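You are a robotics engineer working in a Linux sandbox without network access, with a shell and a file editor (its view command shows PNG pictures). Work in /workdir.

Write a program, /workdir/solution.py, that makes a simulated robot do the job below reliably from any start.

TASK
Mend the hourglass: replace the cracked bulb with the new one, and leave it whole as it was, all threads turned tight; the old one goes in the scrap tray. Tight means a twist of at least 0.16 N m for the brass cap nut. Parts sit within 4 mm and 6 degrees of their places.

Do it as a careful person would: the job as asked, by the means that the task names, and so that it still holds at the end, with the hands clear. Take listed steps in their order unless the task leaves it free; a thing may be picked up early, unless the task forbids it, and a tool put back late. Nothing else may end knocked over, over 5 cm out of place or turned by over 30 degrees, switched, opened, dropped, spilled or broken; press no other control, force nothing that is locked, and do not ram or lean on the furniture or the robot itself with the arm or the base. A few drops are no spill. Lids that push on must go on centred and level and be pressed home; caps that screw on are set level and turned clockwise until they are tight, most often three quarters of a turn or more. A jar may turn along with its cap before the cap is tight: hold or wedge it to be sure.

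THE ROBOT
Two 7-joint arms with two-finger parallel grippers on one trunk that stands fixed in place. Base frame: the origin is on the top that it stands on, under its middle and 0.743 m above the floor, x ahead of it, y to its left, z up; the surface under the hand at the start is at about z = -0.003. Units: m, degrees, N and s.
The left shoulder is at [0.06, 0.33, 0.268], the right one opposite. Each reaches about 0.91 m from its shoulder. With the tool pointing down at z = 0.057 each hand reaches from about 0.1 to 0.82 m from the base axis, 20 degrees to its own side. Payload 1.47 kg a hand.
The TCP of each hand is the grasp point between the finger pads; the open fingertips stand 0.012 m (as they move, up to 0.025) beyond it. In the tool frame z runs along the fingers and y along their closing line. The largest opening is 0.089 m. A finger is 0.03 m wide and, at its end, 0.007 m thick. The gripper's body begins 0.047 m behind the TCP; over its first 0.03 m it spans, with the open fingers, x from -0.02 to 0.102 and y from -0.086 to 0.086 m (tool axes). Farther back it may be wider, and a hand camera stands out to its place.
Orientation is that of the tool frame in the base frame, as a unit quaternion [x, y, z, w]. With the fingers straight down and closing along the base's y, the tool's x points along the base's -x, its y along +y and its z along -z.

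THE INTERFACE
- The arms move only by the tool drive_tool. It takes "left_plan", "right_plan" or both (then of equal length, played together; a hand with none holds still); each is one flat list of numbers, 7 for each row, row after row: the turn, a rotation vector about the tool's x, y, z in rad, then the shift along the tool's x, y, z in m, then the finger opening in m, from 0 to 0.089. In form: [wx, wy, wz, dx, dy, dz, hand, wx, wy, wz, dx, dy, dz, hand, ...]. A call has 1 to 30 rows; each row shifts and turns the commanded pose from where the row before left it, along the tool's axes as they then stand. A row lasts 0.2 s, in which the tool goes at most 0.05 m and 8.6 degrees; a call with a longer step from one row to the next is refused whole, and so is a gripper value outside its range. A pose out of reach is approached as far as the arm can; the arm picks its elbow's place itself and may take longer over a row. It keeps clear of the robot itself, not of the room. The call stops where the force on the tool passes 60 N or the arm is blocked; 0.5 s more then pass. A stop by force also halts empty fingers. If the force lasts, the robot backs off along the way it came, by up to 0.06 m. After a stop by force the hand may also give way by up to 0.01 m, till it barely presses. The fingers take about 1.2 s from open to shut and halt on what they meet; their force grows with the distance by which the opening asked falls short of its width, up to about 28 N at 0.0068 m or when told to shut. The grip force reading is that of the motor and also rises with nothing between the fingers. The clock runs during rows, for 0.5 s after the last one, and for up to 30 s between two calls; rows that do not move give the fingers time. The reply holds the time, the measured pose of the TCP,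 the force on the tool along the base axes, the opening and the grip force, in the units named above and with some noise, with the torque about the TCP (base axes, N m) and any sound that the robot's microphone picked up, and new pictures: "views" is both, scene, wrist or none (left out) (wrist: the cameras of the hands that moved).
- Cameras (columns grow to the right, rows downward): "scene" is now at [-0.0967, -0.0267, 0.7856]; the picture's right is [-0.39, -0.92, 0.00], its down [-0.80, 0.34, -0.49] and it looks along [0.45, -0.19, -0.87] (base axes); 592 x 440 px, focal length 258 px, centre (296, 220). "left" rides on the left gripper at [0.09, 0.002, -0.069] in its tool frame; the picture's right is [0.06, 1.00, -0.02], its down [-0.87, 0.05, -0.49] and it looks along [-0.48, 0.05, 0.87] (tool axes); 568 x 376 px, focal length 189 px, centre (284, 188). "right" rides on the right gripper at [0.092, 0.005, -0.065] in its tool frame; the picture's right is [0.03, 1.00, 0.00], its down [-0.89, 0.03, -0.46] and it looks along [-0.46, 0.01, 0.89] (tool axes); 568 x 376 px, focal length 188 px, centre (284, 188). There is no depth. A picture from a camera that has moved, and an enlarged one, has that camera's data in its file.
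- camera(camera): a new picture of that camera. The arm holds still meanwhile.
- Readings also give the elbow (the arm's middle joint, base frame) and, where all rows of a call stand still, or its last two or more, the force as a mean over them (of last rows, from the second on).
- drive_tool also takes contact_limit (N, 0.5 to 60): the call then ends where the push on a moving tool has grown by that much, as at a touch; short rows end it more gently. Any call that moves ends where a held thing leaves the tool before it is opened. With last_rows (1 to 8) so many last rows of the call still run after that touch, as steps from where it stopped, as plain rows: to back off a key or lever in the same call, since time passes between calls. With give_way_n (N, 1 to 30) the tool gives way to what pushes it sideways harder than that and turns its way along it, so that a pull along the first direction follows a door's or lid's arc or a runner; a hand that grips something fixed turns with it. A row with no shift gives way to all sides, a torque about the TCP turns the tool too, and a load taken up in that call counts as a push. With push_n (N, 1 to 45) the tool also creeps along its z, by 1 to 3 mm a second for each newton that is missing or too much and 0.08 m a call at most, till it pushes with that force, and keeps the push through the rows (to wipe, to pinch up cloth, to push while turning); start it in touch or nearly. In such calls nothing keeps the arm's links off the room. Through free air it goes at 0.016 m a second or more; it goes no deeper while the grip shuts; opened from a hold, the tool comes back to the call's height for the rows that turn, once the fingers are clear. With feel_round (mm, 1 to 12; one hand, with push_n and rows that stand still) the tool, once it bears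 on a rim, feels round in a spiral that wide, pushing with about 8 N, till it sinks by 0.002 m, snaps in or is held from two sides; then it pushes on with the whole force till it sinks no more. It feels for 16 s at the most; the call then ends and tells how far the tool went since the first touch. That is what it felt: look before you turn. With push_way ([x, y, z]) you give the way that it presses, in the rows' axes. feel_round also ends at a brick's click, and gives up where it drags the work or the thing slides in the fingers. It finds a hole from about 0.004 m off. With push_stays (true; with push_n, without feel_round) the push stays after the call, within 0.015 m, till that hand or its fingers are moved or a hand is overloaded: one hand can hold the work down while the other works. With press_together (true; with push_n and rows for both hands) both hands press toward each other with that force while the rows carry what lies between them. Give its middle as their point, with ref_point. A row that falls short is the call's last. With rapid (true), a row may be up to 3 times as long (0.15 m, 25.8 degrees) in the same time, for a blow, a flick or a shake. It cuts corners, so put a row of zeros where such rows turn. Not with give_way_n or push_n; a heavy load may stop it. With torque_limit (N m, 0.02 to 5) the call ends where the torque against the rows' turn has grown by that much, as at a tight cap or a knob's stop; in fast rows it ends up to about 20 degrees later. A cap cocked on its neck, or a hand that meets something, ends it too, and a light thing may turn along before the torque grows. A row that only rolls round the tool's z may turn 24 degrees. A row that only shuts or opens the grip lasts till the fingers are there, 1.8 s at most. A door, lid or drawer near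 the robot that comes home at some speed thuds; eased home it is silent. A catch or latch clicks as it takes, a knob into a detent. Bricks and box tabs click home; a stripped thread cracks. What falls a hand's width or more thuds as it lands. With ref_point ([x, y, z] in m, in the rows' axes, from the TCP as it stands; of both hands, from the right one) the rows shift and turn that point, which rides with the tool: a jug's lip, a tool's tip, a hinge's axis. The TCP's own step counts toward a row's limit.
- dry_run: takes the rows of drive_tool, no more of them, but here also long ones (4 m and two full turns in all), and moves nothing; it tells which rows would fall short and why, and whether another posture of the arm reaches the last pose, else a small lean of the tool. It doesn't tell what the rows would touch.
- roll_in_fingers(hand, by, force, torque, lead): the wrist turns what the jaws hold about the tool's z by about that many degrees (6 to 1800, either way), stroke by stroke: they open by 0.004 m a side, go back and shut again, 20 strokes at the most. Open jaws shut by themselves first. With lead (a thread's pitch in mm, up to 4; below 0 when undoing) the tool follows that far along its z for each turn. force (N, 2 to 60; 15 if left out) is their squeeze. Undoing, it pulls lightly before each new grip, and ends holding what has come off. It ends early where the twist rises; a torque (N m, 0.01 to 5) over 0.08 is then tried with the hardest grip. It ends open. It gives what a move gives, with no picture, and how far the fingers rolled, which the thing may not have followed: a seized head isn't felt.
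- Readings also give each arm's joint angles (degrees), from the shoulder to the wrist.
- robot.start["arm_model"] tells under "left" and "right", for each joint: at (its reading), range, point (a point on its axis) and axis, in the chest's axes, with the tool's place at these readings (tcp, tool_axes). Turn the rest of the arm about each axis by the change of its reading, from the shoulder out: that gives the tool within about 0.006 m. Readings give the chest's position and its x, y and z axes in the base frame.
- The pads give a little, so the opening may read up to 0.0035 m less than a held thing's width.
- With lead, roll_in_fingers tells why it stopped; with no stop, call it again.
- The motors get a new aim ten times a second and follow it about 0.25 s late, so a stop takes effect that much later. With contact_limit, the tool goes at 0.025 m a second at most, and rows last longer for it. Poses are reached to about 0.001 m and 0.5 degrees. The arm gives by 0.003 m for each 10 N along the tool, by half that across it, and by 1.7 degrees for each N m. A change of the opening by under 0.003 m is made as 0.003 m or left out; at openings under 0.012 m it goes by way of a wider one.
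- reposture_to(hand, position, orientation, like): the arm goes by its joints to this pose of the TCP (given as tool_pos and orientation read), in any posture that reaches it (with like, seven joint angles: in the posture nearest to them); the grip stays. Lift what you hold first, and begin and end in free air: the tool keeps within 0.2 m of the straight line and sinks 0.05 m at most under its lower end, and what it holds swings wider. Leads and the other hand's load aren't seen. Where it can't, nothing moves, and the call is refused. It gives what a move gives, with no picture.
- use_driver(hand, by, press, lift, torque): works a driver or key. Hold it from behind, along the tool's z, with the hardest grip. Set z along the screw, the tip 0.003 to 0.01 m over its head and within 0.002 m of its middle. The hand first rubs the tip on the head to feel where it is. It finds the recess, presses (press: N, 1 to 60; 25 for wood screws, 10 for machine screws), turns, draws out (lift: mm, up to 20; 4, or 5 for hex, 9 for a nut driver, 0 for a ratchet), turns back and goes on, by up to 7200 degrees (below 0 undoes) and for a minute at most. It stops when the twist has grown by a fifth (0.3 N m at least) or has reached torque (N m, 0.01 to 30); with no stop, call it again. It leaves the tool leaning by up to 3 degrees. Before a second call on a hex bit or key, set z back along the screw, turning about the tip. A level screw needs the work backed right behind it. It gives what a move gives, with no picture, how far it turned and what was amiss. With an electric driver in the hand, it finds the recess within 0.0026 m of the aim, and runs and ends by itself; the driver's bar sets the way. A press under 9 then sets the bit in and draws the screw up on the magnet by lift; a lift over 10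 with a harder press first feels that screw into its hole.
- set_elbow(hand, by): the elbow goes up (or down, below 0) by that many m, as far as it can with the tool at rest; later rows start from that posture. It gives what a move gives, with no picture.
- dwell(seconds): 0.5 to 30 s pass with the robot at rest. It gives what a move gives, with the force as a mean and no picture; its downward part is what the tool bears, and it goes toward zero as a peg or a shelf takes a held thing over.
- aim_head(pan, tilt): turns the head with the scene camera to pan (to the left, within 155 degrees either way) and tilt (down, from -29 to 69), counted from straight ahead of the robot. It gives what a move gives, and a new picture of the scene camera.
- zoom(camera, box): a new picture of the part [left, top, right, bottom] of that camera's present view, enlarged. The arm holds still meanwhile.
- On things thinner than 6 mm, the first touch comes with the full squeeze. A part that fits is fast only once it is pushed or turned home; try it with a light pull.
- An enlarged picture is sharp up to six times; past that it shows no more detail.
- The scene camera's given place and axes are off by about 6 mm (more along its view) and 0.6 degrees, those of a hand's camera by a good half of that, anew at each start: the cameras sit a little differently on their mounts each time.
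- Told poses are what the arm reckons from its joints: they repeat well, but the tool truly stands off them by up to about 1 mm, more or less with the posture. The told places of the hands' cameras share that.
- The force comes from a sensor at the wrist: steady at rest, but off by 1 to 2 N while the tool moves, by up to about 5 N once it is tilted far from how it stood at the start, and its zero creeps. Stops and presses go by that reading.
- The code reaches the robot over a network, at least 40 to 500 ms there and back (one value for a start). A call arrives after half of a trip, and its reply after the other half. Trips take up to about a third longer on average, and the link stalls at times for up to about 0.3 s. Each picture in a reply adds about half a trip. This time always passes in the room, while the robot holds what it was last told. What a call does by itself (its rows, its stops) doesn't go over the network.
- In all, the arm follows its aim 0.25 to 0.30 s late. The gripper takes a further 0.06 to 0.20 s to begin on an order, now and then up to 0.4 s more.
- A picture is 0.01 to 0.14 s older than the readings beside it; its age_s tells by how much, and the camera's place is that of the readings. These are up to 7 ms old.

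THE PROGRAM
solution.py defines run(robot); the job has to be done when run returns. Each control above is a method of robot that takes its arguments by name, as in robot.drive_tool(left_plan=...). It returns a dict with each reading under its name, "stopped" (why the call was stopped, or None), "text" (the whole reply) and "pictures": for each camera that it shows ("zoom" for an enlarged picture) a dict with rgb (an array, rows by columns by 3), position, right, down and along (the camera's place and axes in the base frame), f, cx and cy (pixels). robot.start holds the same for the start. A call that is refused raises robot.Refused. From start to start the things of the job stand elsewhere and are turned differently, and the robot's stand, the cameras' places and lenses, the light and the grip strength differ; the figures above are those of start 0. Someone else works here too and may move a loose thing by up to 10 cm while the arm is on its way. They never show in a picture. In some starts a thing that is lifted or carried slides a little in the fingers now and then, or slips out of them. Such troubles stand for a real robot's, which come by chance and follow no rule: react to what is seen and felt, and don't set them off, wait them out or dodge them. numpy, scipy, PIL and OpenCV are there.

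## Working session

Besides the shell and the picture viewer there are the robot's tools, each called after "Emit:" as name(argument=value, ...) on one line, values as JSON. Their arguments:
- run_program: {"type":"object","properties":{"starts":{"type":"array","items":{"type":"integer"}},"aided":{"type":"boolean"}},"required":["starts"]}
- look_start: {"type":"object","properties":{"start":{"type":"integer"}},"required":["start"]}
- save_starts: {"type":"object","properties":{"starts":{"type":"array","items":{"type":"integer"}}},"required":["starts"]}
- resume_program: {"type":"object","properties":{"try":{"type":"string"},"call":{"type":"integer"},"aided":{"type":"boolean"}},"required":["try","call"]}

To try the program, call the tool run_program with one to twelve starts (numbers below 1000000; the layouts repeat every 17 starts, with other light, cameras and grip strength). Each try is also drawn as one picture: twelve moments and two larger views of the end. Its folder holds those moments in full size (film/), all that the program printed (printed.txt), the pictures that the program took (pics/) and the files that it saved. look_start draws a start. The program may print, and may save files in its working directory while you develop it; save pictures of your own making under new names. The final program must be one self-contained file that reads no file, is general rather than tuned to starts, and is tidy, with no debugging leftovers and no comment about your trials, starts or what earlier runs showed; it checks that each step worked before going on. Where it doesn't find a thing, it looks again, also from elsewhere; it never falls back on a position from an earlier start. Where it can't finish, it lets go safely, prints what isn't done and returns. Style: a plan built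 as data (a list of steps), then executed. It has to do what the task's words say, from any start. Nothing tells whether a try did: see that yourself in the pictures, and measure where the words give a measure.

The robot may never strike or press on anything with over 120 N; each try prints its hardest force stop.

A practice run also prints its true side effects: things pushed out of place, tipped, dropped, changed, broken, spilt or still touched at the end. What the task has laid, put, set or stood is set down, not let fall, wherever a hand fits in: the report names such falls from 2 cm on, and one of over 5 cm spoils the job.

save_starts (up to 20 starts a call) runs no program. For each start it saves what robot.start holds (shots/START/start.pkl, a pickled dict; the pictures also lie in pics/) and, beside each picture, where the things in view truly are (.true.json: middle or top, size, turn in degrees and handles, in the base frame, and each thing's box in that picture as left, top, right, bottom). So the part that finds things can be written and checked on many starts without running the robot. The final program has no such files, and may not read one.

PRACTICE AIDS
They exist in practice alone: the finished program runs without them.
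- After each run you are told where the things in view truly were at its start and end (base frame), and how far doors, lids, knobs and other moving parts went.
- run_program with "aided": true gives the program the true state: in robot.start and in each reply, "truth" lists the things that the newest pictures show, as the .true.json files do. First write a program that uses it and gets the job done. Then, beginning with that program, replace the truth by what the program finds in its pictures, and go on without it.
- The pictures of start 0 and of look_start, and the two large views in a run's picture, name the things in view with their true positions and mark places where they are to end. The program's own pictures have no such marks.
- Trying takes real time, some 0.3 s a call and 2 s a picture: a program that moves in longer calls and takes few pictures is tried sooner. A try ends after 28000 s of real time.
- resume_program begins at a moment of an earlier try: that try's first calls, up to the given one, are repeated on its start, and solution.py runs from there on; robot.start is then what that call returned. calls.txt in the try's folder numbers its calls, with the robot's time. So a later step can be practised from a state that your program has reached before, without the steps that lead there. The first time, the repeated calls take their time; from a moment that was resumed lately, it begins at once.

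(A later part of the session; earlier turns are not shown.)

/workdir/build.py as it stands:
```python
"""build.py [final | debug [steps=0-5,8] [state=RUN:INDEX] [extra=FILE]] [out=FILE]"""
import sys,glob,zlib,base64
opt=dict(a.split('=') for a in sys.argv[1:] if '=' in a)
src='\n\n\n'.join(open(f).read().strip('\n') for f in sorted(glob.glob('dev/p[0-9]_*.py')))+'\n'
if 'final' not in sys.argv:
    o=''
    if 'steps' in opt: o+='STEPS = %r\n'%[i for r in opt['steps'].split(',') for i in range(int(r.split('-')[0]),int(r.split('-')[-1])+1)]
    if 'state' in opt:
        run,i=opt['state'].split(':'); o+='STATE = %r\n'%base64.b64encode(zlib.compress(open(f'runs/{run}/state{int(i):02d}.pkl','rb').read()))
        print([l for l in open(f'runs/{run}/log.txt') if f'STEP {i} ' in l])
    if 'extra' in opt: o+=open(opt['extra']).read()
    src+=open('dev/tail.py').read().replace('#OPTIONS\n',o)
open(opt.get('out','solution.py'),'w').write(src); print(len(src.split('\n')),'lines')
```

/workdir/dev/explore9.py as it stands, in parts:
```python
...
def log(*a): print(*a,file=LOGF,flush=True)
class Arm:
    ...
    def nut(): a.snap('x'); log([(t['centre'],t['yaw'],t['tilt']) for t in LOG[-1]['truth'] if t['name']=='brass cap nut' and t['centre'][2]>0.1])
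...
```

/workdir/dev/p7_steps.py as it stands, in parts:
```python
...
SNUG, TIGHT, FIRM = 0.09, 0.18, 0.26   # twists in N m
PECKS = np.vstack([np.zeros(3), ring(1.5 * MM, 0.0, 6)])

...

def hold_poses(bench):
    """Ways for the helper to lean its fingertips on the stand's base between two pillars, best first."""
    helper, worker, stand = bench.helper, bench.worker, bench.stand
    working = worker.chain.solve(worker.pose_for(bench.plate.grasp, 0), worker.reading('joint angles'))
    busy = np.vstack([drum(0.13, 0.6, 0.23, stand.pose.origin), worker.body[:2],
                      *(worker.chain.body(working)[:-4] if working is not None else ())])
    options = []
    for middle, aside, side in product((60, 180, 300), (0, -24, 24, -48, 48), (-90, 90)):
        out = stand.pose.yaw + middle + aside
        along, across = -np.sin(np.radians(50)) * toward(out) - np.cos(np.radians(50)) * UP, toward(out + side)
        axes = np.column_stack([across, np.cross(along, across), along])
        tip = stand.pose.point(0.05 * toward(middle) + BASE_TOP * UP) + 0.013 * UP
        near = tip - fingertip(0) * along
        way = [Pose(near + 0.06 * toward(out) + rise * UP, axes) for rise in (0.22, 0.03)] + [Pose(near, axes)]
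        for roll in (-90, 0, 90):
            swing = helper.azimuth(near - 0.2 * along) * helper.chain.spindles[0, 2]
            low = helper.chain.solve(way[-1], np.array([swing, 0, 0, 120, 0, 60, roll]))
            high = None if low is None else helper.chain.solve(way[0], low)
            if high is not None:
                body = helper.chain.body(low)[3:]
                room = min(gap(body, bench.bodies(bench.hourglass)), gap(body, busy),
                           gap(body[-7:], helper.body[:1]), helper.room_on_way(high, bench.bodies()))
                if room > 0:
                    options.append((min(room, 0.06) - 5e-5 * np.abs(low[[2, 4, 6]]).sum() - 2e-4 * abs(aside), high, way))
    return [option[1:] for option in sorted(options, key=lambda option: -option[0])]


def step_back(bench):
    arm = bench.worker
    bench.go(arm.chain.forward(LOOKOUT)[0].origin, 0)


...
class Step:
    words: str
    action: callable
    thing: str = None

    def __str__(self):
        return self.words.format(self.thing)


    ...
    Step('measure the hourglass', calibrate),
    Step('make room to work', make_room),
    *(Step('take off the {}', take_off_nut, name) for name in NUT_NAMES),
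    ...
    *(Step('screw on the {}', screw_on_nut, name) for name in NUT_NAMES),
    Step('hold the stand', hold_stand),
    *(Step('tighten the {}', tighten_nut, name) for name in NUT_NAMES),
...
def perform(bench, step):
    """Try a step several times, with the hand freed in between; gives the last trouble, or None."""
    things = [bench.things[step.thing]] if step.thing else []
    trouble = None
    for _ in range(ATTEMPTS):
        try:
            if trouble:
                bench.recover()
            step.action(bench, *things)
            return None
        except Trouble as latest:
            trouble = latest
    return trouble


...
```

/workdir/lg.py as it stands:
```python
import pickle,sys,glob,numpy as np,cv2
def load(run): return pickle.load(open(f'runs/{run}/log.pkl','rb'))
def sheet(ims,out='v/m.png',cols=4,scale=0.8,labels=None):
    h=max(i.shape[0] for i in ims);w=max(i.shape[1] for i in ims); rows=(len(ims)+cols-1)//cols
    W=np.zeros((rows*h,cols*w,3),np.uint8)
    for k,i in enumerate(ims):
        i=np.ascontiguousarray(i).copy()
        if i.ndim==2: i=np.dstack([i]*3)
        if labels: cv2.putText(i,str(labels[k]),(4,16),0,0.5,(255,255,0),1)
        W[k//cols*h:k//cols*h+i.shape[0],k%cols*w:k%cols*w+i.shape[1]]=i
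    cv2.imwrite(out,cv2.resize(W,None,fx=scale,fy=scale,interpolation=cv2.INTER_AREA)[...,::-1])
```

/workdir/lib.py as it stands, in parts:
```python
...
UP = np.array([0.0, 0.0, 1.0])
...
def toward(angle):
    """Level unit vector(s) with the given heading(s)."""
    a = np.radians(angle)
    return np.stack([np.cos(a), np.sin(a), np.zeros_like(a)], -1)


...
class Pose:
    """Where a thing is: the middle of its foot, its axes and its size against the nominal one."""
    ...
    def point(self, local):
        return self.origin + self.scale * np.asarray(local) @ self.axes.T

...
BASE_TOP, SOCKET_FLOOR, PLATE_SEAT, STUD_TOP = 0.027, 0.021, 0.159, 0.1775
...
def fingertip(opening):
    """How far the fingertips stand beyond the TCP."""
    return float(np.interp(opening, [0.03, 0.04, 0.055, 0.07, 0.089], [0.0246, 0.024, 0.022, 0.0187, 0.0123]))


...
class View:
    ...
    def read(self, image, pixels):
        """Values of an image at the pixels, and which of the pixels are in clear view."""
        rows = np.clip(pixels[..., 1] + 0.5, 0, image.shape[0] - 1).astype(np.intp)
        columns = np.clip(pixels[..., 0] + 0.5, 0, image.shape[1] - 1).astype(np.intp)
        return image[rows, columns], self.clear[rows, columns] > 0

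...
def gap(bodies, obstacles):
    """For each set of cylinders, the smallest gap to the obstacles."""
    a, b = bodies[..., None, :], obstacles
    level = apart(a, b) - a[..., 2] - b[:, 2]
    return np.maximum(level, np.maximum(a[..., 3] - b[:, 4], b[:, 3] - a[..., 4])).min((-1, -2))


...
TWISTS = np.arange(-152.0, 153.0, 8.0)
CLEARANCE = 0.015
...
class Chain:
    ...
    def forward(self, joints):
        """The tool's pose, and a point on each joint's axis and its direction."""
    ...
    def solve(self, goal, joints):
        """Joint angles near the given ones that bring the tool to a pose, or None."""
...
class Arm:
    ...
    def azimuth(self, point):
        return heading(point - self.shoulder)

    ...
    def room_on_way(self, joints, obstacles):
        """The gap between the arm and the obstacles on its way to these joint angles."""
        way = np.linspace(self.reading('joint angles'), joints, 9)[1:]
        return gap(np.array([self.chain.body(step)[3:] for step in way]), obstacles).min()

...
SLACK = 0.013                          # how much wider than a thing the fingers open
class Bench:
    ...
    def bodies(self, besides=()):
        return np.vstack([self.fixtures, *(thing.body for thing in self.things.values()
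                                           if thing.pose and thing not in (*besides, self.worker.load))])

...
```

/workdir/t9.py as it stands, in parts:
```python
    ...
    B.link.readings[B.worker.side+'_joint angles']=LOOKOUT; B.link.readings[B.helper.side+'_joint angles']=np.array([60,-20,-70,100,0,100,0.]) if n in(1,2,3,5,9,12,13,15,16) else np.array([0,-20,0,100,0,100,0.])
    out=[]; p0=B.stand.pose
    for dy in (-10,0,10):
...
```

View /workdir/v/m.png

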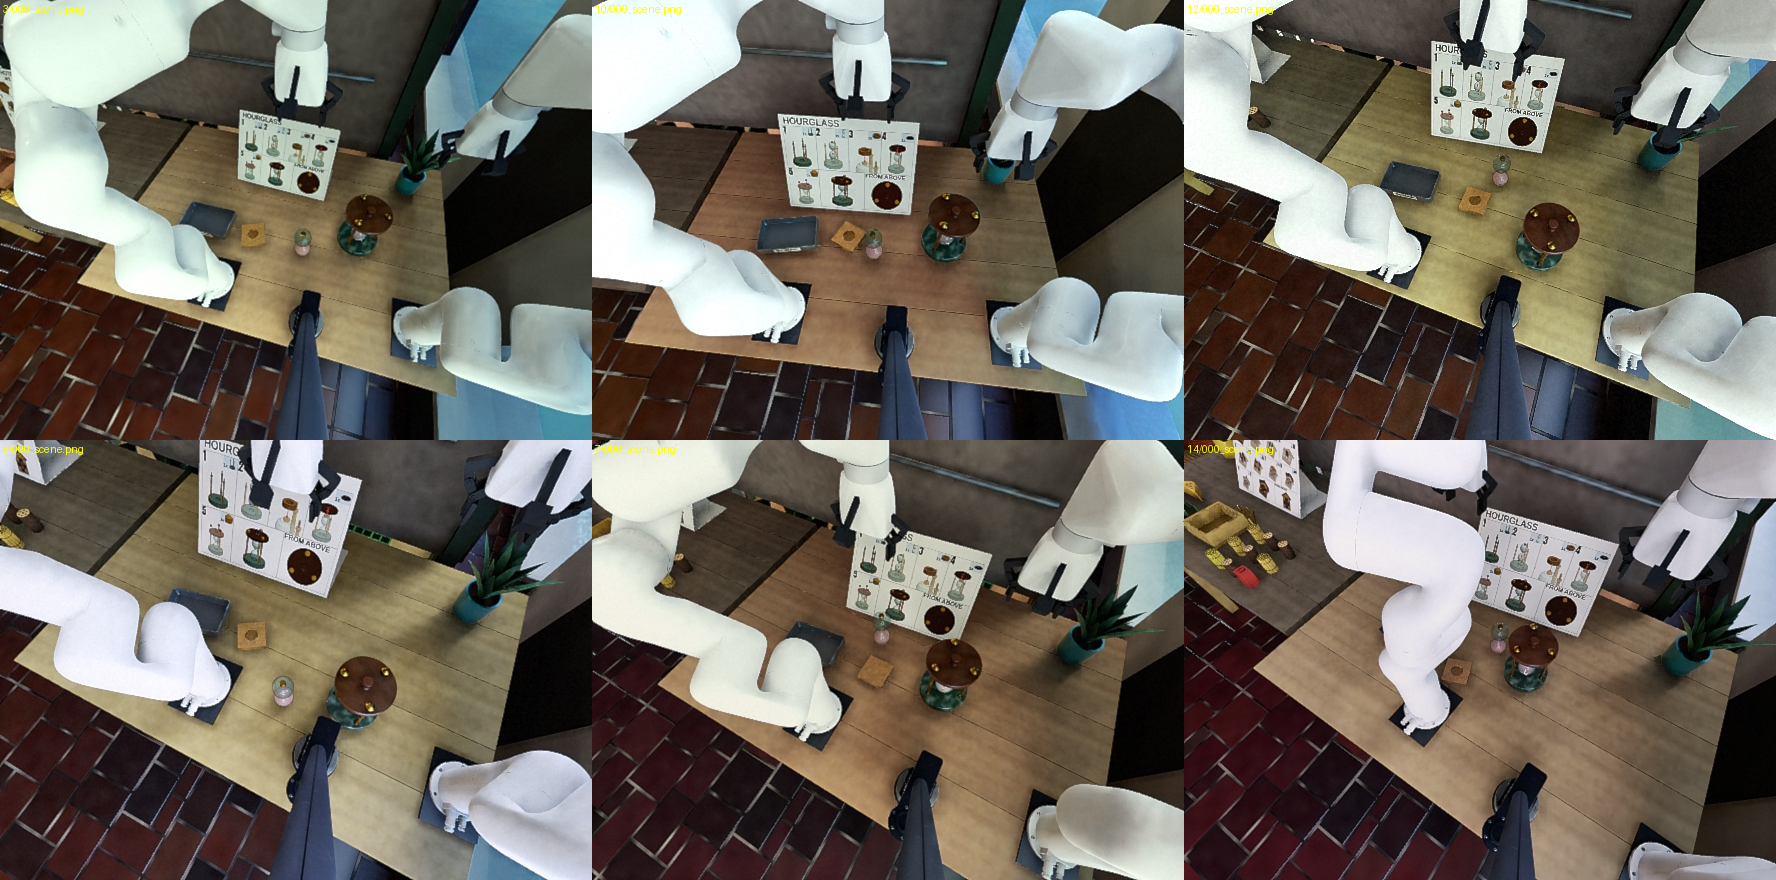

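```bash
cd /workdir && python - <<'E'
p=open('dev/p7_steps.py').read()
a=p.index("def hold_poses("); b=p.index("def step_back(")
p=p[:a]+'''def hold_poses(bench):
    """Ways for the helper to lean its fingertips on the stand's base between two pillars, best first."""
    helper, worker, stand = bench.helper, bench.worker, bench.stand
    worker.opening = bench.nuts[0].span + SLACK
    fixed = np.vstack([bench.bodies(bench.hourglass), worker.body[:-5]])
    options = []
    for middle, aside, side in product((60, 180, 300), range(-56, 57, 16), (-90, 90)):
        out = stand.pose.yaw + middle + aside
        along, across = -np.sin(np.radians(LEAN)) * toward(out) - np.cos(np.radians(LEAN)) * UP, toward(out + side)
        axes = np.column_stack([across, np.cross(along, across), along])
        near = stand.pose.point(0.05 * toward(middle) + BASE_TOP * UP) + 0.013 * UP - fingertip(0) * along
        way = [Pose(near + 0.05 * toward(out) + rise * UP, axes) for rise in (0.22, 0.03)] + [Pose(near, axes)]
        swing = helper.azimuth(near - 0.25 * along) * helper.chain.spindles[0, 2]
        seeds = [np.array([swing, 0, 0, 140, bend, 55, roll]) for bend in (-55, 0, 55) for roll in range(-120, 121, 60)]
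        low = helper.chain.solve(way[-1], max(seeds, key=lambda seed: (helper.chain.forward(seed)[0].axes * axes).sum()))
        high = None if low is None else helper.chain.solve(way[0], low)
        if high is None or low[3] > 168 or abs(low[2]) > 60:
            continue
        body = helper.chain.body(low)[3:]
        room = min(gap(body, fixed), gap(body[-6:], helper.body[:1]), helper.room_on_way(high, bench.bodies()),
                   *(np.percentile(worker.room(nut.grasp, TWISTS, body), 65) for nut in bench.nuts))
        if room > CLEARANCE / 2:
            options.append((min(room, 0.06) - 2e-4 * abs(aside) - 2e-3 * max(low[3] - 155, 0), high, way))
    return [option[1:] for option in sorted(options, key=lambda option: -option[0])]


'''+p[b:]
p=p.replace("PECKS = np","LEAN = 50                              # how far from upright the hand that holds the stand leans\nPECKS = np")
p=p.replace("""    thing: str = None

""","""    thing: str = None
    needed: bool = True                # whether the job ends where this step fails

""")
p=p.replace("Step('hold the stand', hold_stand)","Step('hold the stand', hold_stand, needed=False)").replace("Step('make room to work', make_room)","Step('make room to work', make_room, needed=False)")
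p=p.replace("        if trouble:\n            for action","        if trouble and step.needed:\n            for action")
open('dev/p7_steps.py','w').write(p)
E
python build.py final out=lib.py; sed -i 's/^    out=\[\]; p0=B.stand.pose/    B.link.readings[B.worker.side+"_joint angles"]=B.worker.chain.solve(B.worker.pose_for(B.plate.top+.075*UP,0),LOOKOUT)\n&/' t9.py; python t9.py
```

```text
1483 lines
0 [6, 5, 6] (array([ 55.,  70.,  -1.,  48.,  57.,  64., -16.]), 118)
1 [4, 4, 8] (array([-15.,   2.,   2., 157.,  40.,  65., -73.]), -97)
2 [14, 13, 11] (array([ -2.,   7.,   2., 151.,  62.,  58., -64.]), -116)
3 [4, 4, 0] (array([  1.,  18.,   1., 133.,  46.,  67., 117.]), -95)
4 [12, 10, 8] (array([ 22.,  17.,   2., 136.,  54.,  62., -61.]), -104)
5 [4, 4, 4] (array([-16.,   4.,   2., 155.,  45.,  64., -70.]), -103)
6 [6, 5, 4] (array([ 40.,  22.,   2., 128.,  55.,  63., 122.]), -103)
7 [10, 8, 8] (array([ 29.,  29.,   1., 116.,  44.,  71., 122.]), -89)
8 [2, 4, 6] (array([ 22.,   3.,   2., 156.,  51.,  61., -69.]), -102)
9 [4, 2, 2] (array([  2.,   0.,   2., 160.,  43.,  64., 108.]), -105)
10 [6, 4, 0] (array([ -1.,  16.,   1., 137.,  46.,  66., 116.]), -96)
11 [17, 11, 12] (array([ 10.,  22.,   2., 128.,  51.,  65., 121.]), -100)
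12 [0, 2, 4] (array([ 20.,  -3.,   2., 164.,  61.,  57., -68.]), -114)
13 [4, 4, 8] (array([ -5.,   2.,   2., 157.,  46.,  63., -70.]), -99)
14 [10, 9, 6] (array([  23.,   21.,   42.,  139., -150.,   30.,   57.]), 173)
15 [8, 11, 10] (array([ 21.,   5.,   2., 153.,  63.,  57., -64.]), -118)
16 [4, 6, 6] (array([-17.,   4.,   2., 154.,  40.,  65., 108.]), -96)
```

```bash
cd /workdir
python build.py debug
```

```text
1566 lines
```

Emit:
run_program(starts=[0,1,7,8,9,27], aided=true)

```text
start 0: the program ran to its end; ended at 1051 s after 476 calls; force stops 0; side effects: none; picture: runs/012_start0/film.png
truly, at the start (base frame, m): hourglass stand middle [0.311, -0.408, 0.088], turned -111.0 degrees; new bulb middle [0.336, -0.179, 0.066], turned 14.0 degrees; walnut top plate middle [0.311, -0.408, 0.176], turned -111.0 degrees; brass cap nut middle [0.361, -0.427, 0.18], turned -111.0 degrees; brass cap nut middle [0.303, -0.355, 0.18], turned -111.0 degrees; brass cap nut middle [0.27, -0.441, 0.18], turned -111.0 degrees; cracked bulb middle [0.311, -0.408, 0.087], turned -111.0 degrees; scrap top [0.243, 0.127, 0.001], turned -71.0 degrees; cork rest middle [0.252, -0.048, 0.005], turned -81.0 degrees; leaflet middle [0.573, -0.045, 0.124], turned -68.0 degrees; scrap tray middle [0.243, 0.127, 0.013], turned -71.0 degrees
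truly, at the end (base frame, m): hourglass stand middle [0.311, -0.408, 0.088], turned -111.0 degrees; new bulb middle [0.312, -0.408, 0.087], turned -97.0 degrees; walnut top plate middle [0.312, -0.408, 0.176], turned -111.0 degrees; brass cap nut middle [0.361, -0.427, 0.18], turned 79.0 degrees; brass cap nut middle [0.303, -0.355, 0.18], turned 24.0 degrees; brass cap nut middle [0.27, -0.441, 0.18], turned 95.0 degrees; cracked bulb middle [0.251, 0.146, 0.07], turned -82.0 degrees; scrap top [0.243, 0.127, 0.001], turned -71.0 degrees; drilled log middle [0.221, 0.803, 0.03], turned -84.0 degrees; cane bundle middle [0.136, 0.793, 0.029], turned -84.0 degrees
T454 the left arm fell short (out of reach)
The hourglass is mended.

start 1: the program ran to its end; ended at 488 s after 188 calls; force stops 8, the hardest at 115 N; side effects: hg rest was pushed out of place; hg nut2 is still touched; hg nut2 was turned back after it was tightened; picture: runs/012_start1/film.png
truly, at the start (base frame, m): hourglass stand middle [0.237, -0.2, 0.078], turned -133.0 degrees; new bulb middle [0.378, -0.035, 0.058], turned -2.0 degrees; walnut top plate middle [0.237, -0.2, 0.158], turned -133.0 degrees; brass cap nut middle [0.272, -0.233, 0.162], turned -133.0 degrees; brass cap nut middle [0.248, -0.153, 0.162], turned -133.0 degrees; brass cap nut middle [0.191, -0.214, 0.162], turned -133.0 degrees; cracked bulb middle [0.237, -0.2, 0.077], turned -133.0 degrees; scrap top [0.288, 0.203, -0.001], turned -109.0 degrees; cork rest middle [0.308, -0.03, 0.003], turned -81.0 degrees; leaflet middle [0.566, -0.065, 0.12], turned -106.0 degrees
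truly, at the end (base frame, m): hourglass stand middle [0.388, 0.332, 0.305], turned -149.0 degrees; new bulb middle [0.379, -0.035, 0.058], turned -2.0 degrees; cork collar middle [0.309, -0.153, 0.0], turned -11.0 degrees; walnut top plate middle [0.414, 0.33, 0.381], turned -149.0 degrees; brass cap nut middle [0.126, -0.102, 0.003], turned 43.0 degrees; brass cap nut middle [0.159, -0.08, 0.003], turned -115.0 degrees; brass cap nut middle [0.37, 0.33, 0.403], turned 21.0 degrees; cracked bulb middle [0.238, -0.121, 0.018], turned -151.0 degrees; scrap top [0.288, 0.203, -0.001], turned -109.0 degrees; aloe plant middle [0.607, -0.551, 0.143], turned -94.0 degrees; leaflet middle [0.566, -0.065, 0.12], turned -106.0 degrees; scrap tray middle [0.288, 0.203, 0.01], turned -109.0 degrees
T90 the first cap nut does not come off
T173 the left arm fell short (stopped in row 15 (left hand): the force on the tool passed its limit at 73 N (the re
T175 the left arm fell short (stopped in row 4 (left hand): the force on the tool passed its limit at 115 N (the re
T177 the left arm fell short (stopped in row 3 (left hand): the force on the tool passed its limit at 70 N (the rea
T179 the left arm fell short (stopped in row 4 (left hand): the force on the tool passed its limit at 76 N (the rea
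T181 the left arm fell short (stopped in row 4 (left hand): the force on the tool passed its limit at 104 N (the re
T183 the left arm fell short (stopped in row 4 (left hand): the force on the tool passed its limit at 96 N (the rea
T185 the left arm fell short (stopped in row 4 (left hand): the force on the tool passed its limit at 82 N (the rea
T187 the left arm fell short (stopped in row 4 (left hand): the force on the tool passed its limit at 60 N (the rea
Stopped, because the left arm fell short (stopped in row 4 (left hand): the force on the tool passed its limit at 76 N (the readings are from after the stop); the commanded pose is now the measured one). Not done: take off the third cap nut; take off the top plate; take off the cork collar; put the cracked bulb in the scrap tray; put in the new bulb; put on the cork collar; put on the top plate; screw on the first cap nut; screw on the second cap nut; screw on the third cap nut; hold the stand; tighten the first cap nut; tighten the second cap nut; tighten the third cap nut; let go of the stand; put the hourglass back in its place; take the hands away.

start 7: the program ran to its end; ended at 1217 s after 616 calls; force stops 0; side effects: none; picture: runs/012_start7/film.png
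truly, at the start (base frame, m): hourglass stand middle [0.288, 0.044, 0.083], turned -69.0 degrees; new bulb middle [0.358, 0.288, 0.062], turned 169.0 degrees; walnut top plate middle [0.288, 0.044, 0.172], turned -69.0 degrees; brass cap nut middle [0.338, 0.063, 0.177], turned -69.0 degrees; brass cap nut middle [0.247, 0.078, 0.177], turned -69.0 degrees; brass cap nut middle [0.28, -0.008, 0.177], turned -69.0 degrees; cracked bulb middle [0.288, 0.044, 0.083], turned -69.0 degrees; scrap top [0.238, 0.472, -0.003], turned -85.0 degrees; leaflet middle [0.535, 0.27, 0.121], turned -86.0 degrees; cork rest middle [0.247, 0.248, 0.001], turned 89.0 degrees; scrap tray middle [0.238, 0.472, 0.008], turned -85.0 degrees; aloe plant middle [0.602, -0.261, 0.14], turned -91.0 degrees
truly, at the end (base frame, m): hourglass stand middle [0.287, 0.044, 0.083], turned -70.0 degrees; new bulb middle [0.287, 0.044, 0.083], turned 170.0 degrees; walnut top plate middle [0.286, 0.044, 0.172], turned -70.0 degrees; brass cap nut middle [0.337, 0.062, 0.177], turned 83.0 degrees; brass cap nut middle [0.246, 0.078, 0.177], turned -138.0 degrees; brass cap nut middle [0.277, -0.008, 0.177], turned -122.0 degrees; cracked bulb middle [0.238, 0.469, 0.066], turned 7.0 degrees; scrap top [0.238, 0.472, -0.003], turned -85.0 degrees; leaflet middle [0.535, 0.27, 0.121], turned -86.0 degrees; cork rest middle [0.247, 0.248, 0.001], turned 89.0 degrees
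T267 the left arm fell short (out of reach)
T318 the top plate does not go into its place
T379 the top plate does not go into its place
T448 the first cap nut does not sit in its place
The hourglass is mended.

start 8: the program ran to its end; ended at 880 s after 465 calls; force stops 0; side effects: none; picture: runs/012_start8/film.png
truly, at the start (base frame, m): hourglass stand middle [0.159, -0.041, 0.077], turned -125.0 degrees; new bulb middle [0.103, 0.127, 0.056], turned -158.0 degrees; walnut top plate middle [0.159, -0.041, 0.161], turned -125.0 degrees; brass cap nut middle [0.201, -0.07, 0.165], turned -125.0 degrees; brass cap nut middle [0.163, 0.009, 0.165], turned -125.0 degrees; brass cap nut middle [0.113, -0.063, 0.165], turned -125.0 degrees; cracked bulb middle [0.159, -0.041, 0.076], turned -125.0 degrees; scrap top [0.237, 0.463, -0.005], turned -82.0 degrees; leaflet middle [0.543, 0.359, 0.13], turned -90.0 degrees; cork rest middle [0.235, 0.285, -0.002], turned -62.0 degrees
truly, at the end (base frame, m): hourglass stand middle [0.206, -0.043, 0.077], turned -131.0 degrees; new bulb middle [0.206, -0.043, 0.076], turned -166.0 degrees; walnut top plate middle [0.207, -0.044, 0.161], turned -131.0 degrees; brass cap nut middle [0.244, -0.076, 0.165], turned -79.0 degrees; brass cap nut middle [0.189, -0.021, 0.165], turned -2.0 degrees; brass cap nut middle [0.366, 0.044, -0.002], turned 149.0 degrees; cracked bulb middle [0.238, 0.471, 0.06], turned 9.0 degrees; scrap top [0.237, 0.463, -0.005], turned -82.0 degrees; leaflet middle [0.543, 0.359, 0.13], turned -90.0 degrees; aloe plant middle [0.569, -0.25, 0.138], turned -93.0 degrees; cork rest middle [0.235, 0.285, -0.002], turned -62.0 degrees
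T339 the second cap nut slipped out of the fingers
T412 the second cap nut does not take the thread
T453 the fingers lost the second cap nut
T462 the fingers lost the second cap nut
Stopped, because the fingers lost the second cap nut. Not done: screw on the second cap nut; screw on the third cap nut; hold the stand; tighten the first cap nut; tighten the second cap nut; tighten the third cap nut; let go of the stand; put the hourglass back in its place; take the hands away.

start 9: the program ran to its end; ended at 1104 s after 552 calls; force stops 0; side effects: hg rest was pushed out of place; picture: runs/012_start9/film.png
truly, at the start (base frame, m): hourglass stand middle [0.188, -0.239, 0.076], turned -87.0 degrees; new bulb middle [0.323, -0.168, 0.056], turned -95.0 degrees; walnut top plate middle [0.188, -0.239, 0.158], turned -87.0 degrees; brass cap nut middle [0.238, -0.236, 0.162], turned -87.0 degrees; brass cap nut middle [0.161, -0.197, 0.162], turned -87.0 degrees; brass cap nut middle [0.166, -0.283, 0.162], turned -87.0 degrees; cracked bulb middle [0.188, -0.239, 0.075], turned -87.0 degrees; scrap top [0.264, 0.217, -0.004], turned -99.0 degrees; aloe plant middle [0.649, -0.503, 0.139], turned -89.0 degrees; cork rest middle [0.319, -0.025, -0.001], turned -134.0 degrees
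truly, at the end (base frame, m): hourglass stand middle [0.264, -0.104, 0.076], turned -89.0 degrees; new bulb middle [0.297, -0.176, 0.029], turned 159.0 degrees; cork collar middle [0.322, -0.528, -0.003], turned 77.0 degrees; walnut top plate middle [0.263, -0.105, 0.158], turned -89.0 degrees; brass cap nut middle [0.156, 0.073, -0.001], turned 54.0 degrees; brass cap nut middle [0.231, 0.043, -0.001], turned 52.0 degrees; brass cap nut middle [0.366, 0.075, -0.001], turned 16.0 degrees; cracked bulb middle [0.262, 0.217, 0.06], turned -60.0 degrees; scrap top [0.264, 0.217, -0.004], turned -99.0 degrees; scrap tray middle [0.264, 0.217, 0.008], turned -99.0 degrees
T392 the first cap nut does not take the thread
T451 the first cap nut does not take the thread
T507 the first cap nut does not take the thread
T542 the left arm fell short (out of reach)
Stopped, because the left arm fell short (out of reach). Not done: screw on the first cap nut; screw on the second cap nut; screw on the third cap nut; hold the stand; tighten the first cap nut; tighten the second cap nut; tighten the third cap nut; let go of the stand; put the hourglass back in its place; take the hands away.

start 27: the program ran to its end; ended at 70 s after 30 calls; force stops 0; side effects: none; picture: runs/012_start27/film.png
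truly, at the start (base frame, m): hourglass stand middle [0.321, -0.139, 0.09], turned -66.0 degrees; new bulb middle [0.258, 0.085, 0.068], turned 100.0 degrees; walnut top plate middle [0.321, -0.139, 0.182], turned -66.0 degrees; brass cap nut middle [0.371, -0.117, 0.187], turned -66.0 degrees; brass cap nut middle [0.276, -0.107, 0.187], turned -66.0 degrees; brass cap nut middle [0.315, -0.194, 0.187], turned -66.0 degrees; cracked bulb middle [0.321, -0.139, 0.089], turned -66.0 degrees; scrap top [0.297, 0.377, 0.0], turned -80.0 degrees; leaflet middle [0.519, 0.193, 0.133], turned -90.0 degrees; cork rest middle [0.31, 0.176, 0.004], turned -116.0 degrees
truly, at the end (base frame, m): hourglass stand middle [0.321, -0.139, 0.09], turned -66.0 degrees; new bulb middle [0.258, 0.085, 0.068], turned 100.0 degrees; walnut top plate middle [0.321, -0.139, 0.182], turned -66.0 degrees; brass cap nut middle [0.371, -0.117, 0.187], turned -66.0 degrees; brass cap nut middle [0.276, -0.107, 0.187], turned -66.0 degrees; brass cap nut middle [0.315, -0.194, 0.187], turned -66.0 degrees; cracked bulb middle [0.321, -0.139, 0.089], turned -66.0 degrees; scrap top [0.297, 0.377, 0.0], turned -80.0 degrees; leaflet middle [0.519, 0.193, 0.133], turned -90.0 degrees; scrap tray middle [0.297, 0.377, 0.012], turned -80.0 degrees; cork rest middle [0.31, 0.176, 0.004], turned -116.0 degrees
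T14 the left arm fell short (out of reach)
T19 the left arm fell short (out of reach)
T24 the left arm fell short (out of reach)
T29 the left arm fell short (out of reach)
Stopped, because the left arm fell short (out of reach). Not done: measure the hourglass; make room to work; take off the first cap nut; take off the second cap nut; take off the third cap nut; take off the top plate; take off the cork collar; put the cracked bulb in the scrap tray; put in the new bulb; put on the cork collar; put on the top plate; screw on the first cap nut; screw on the second cap nut; screw on the third cap nut; hold the stand; tighten the first cap nut; tighten the second cap nut; tighten the third cap nut; let go of the stand; put the hourglass back in its place; take the hands away.
```

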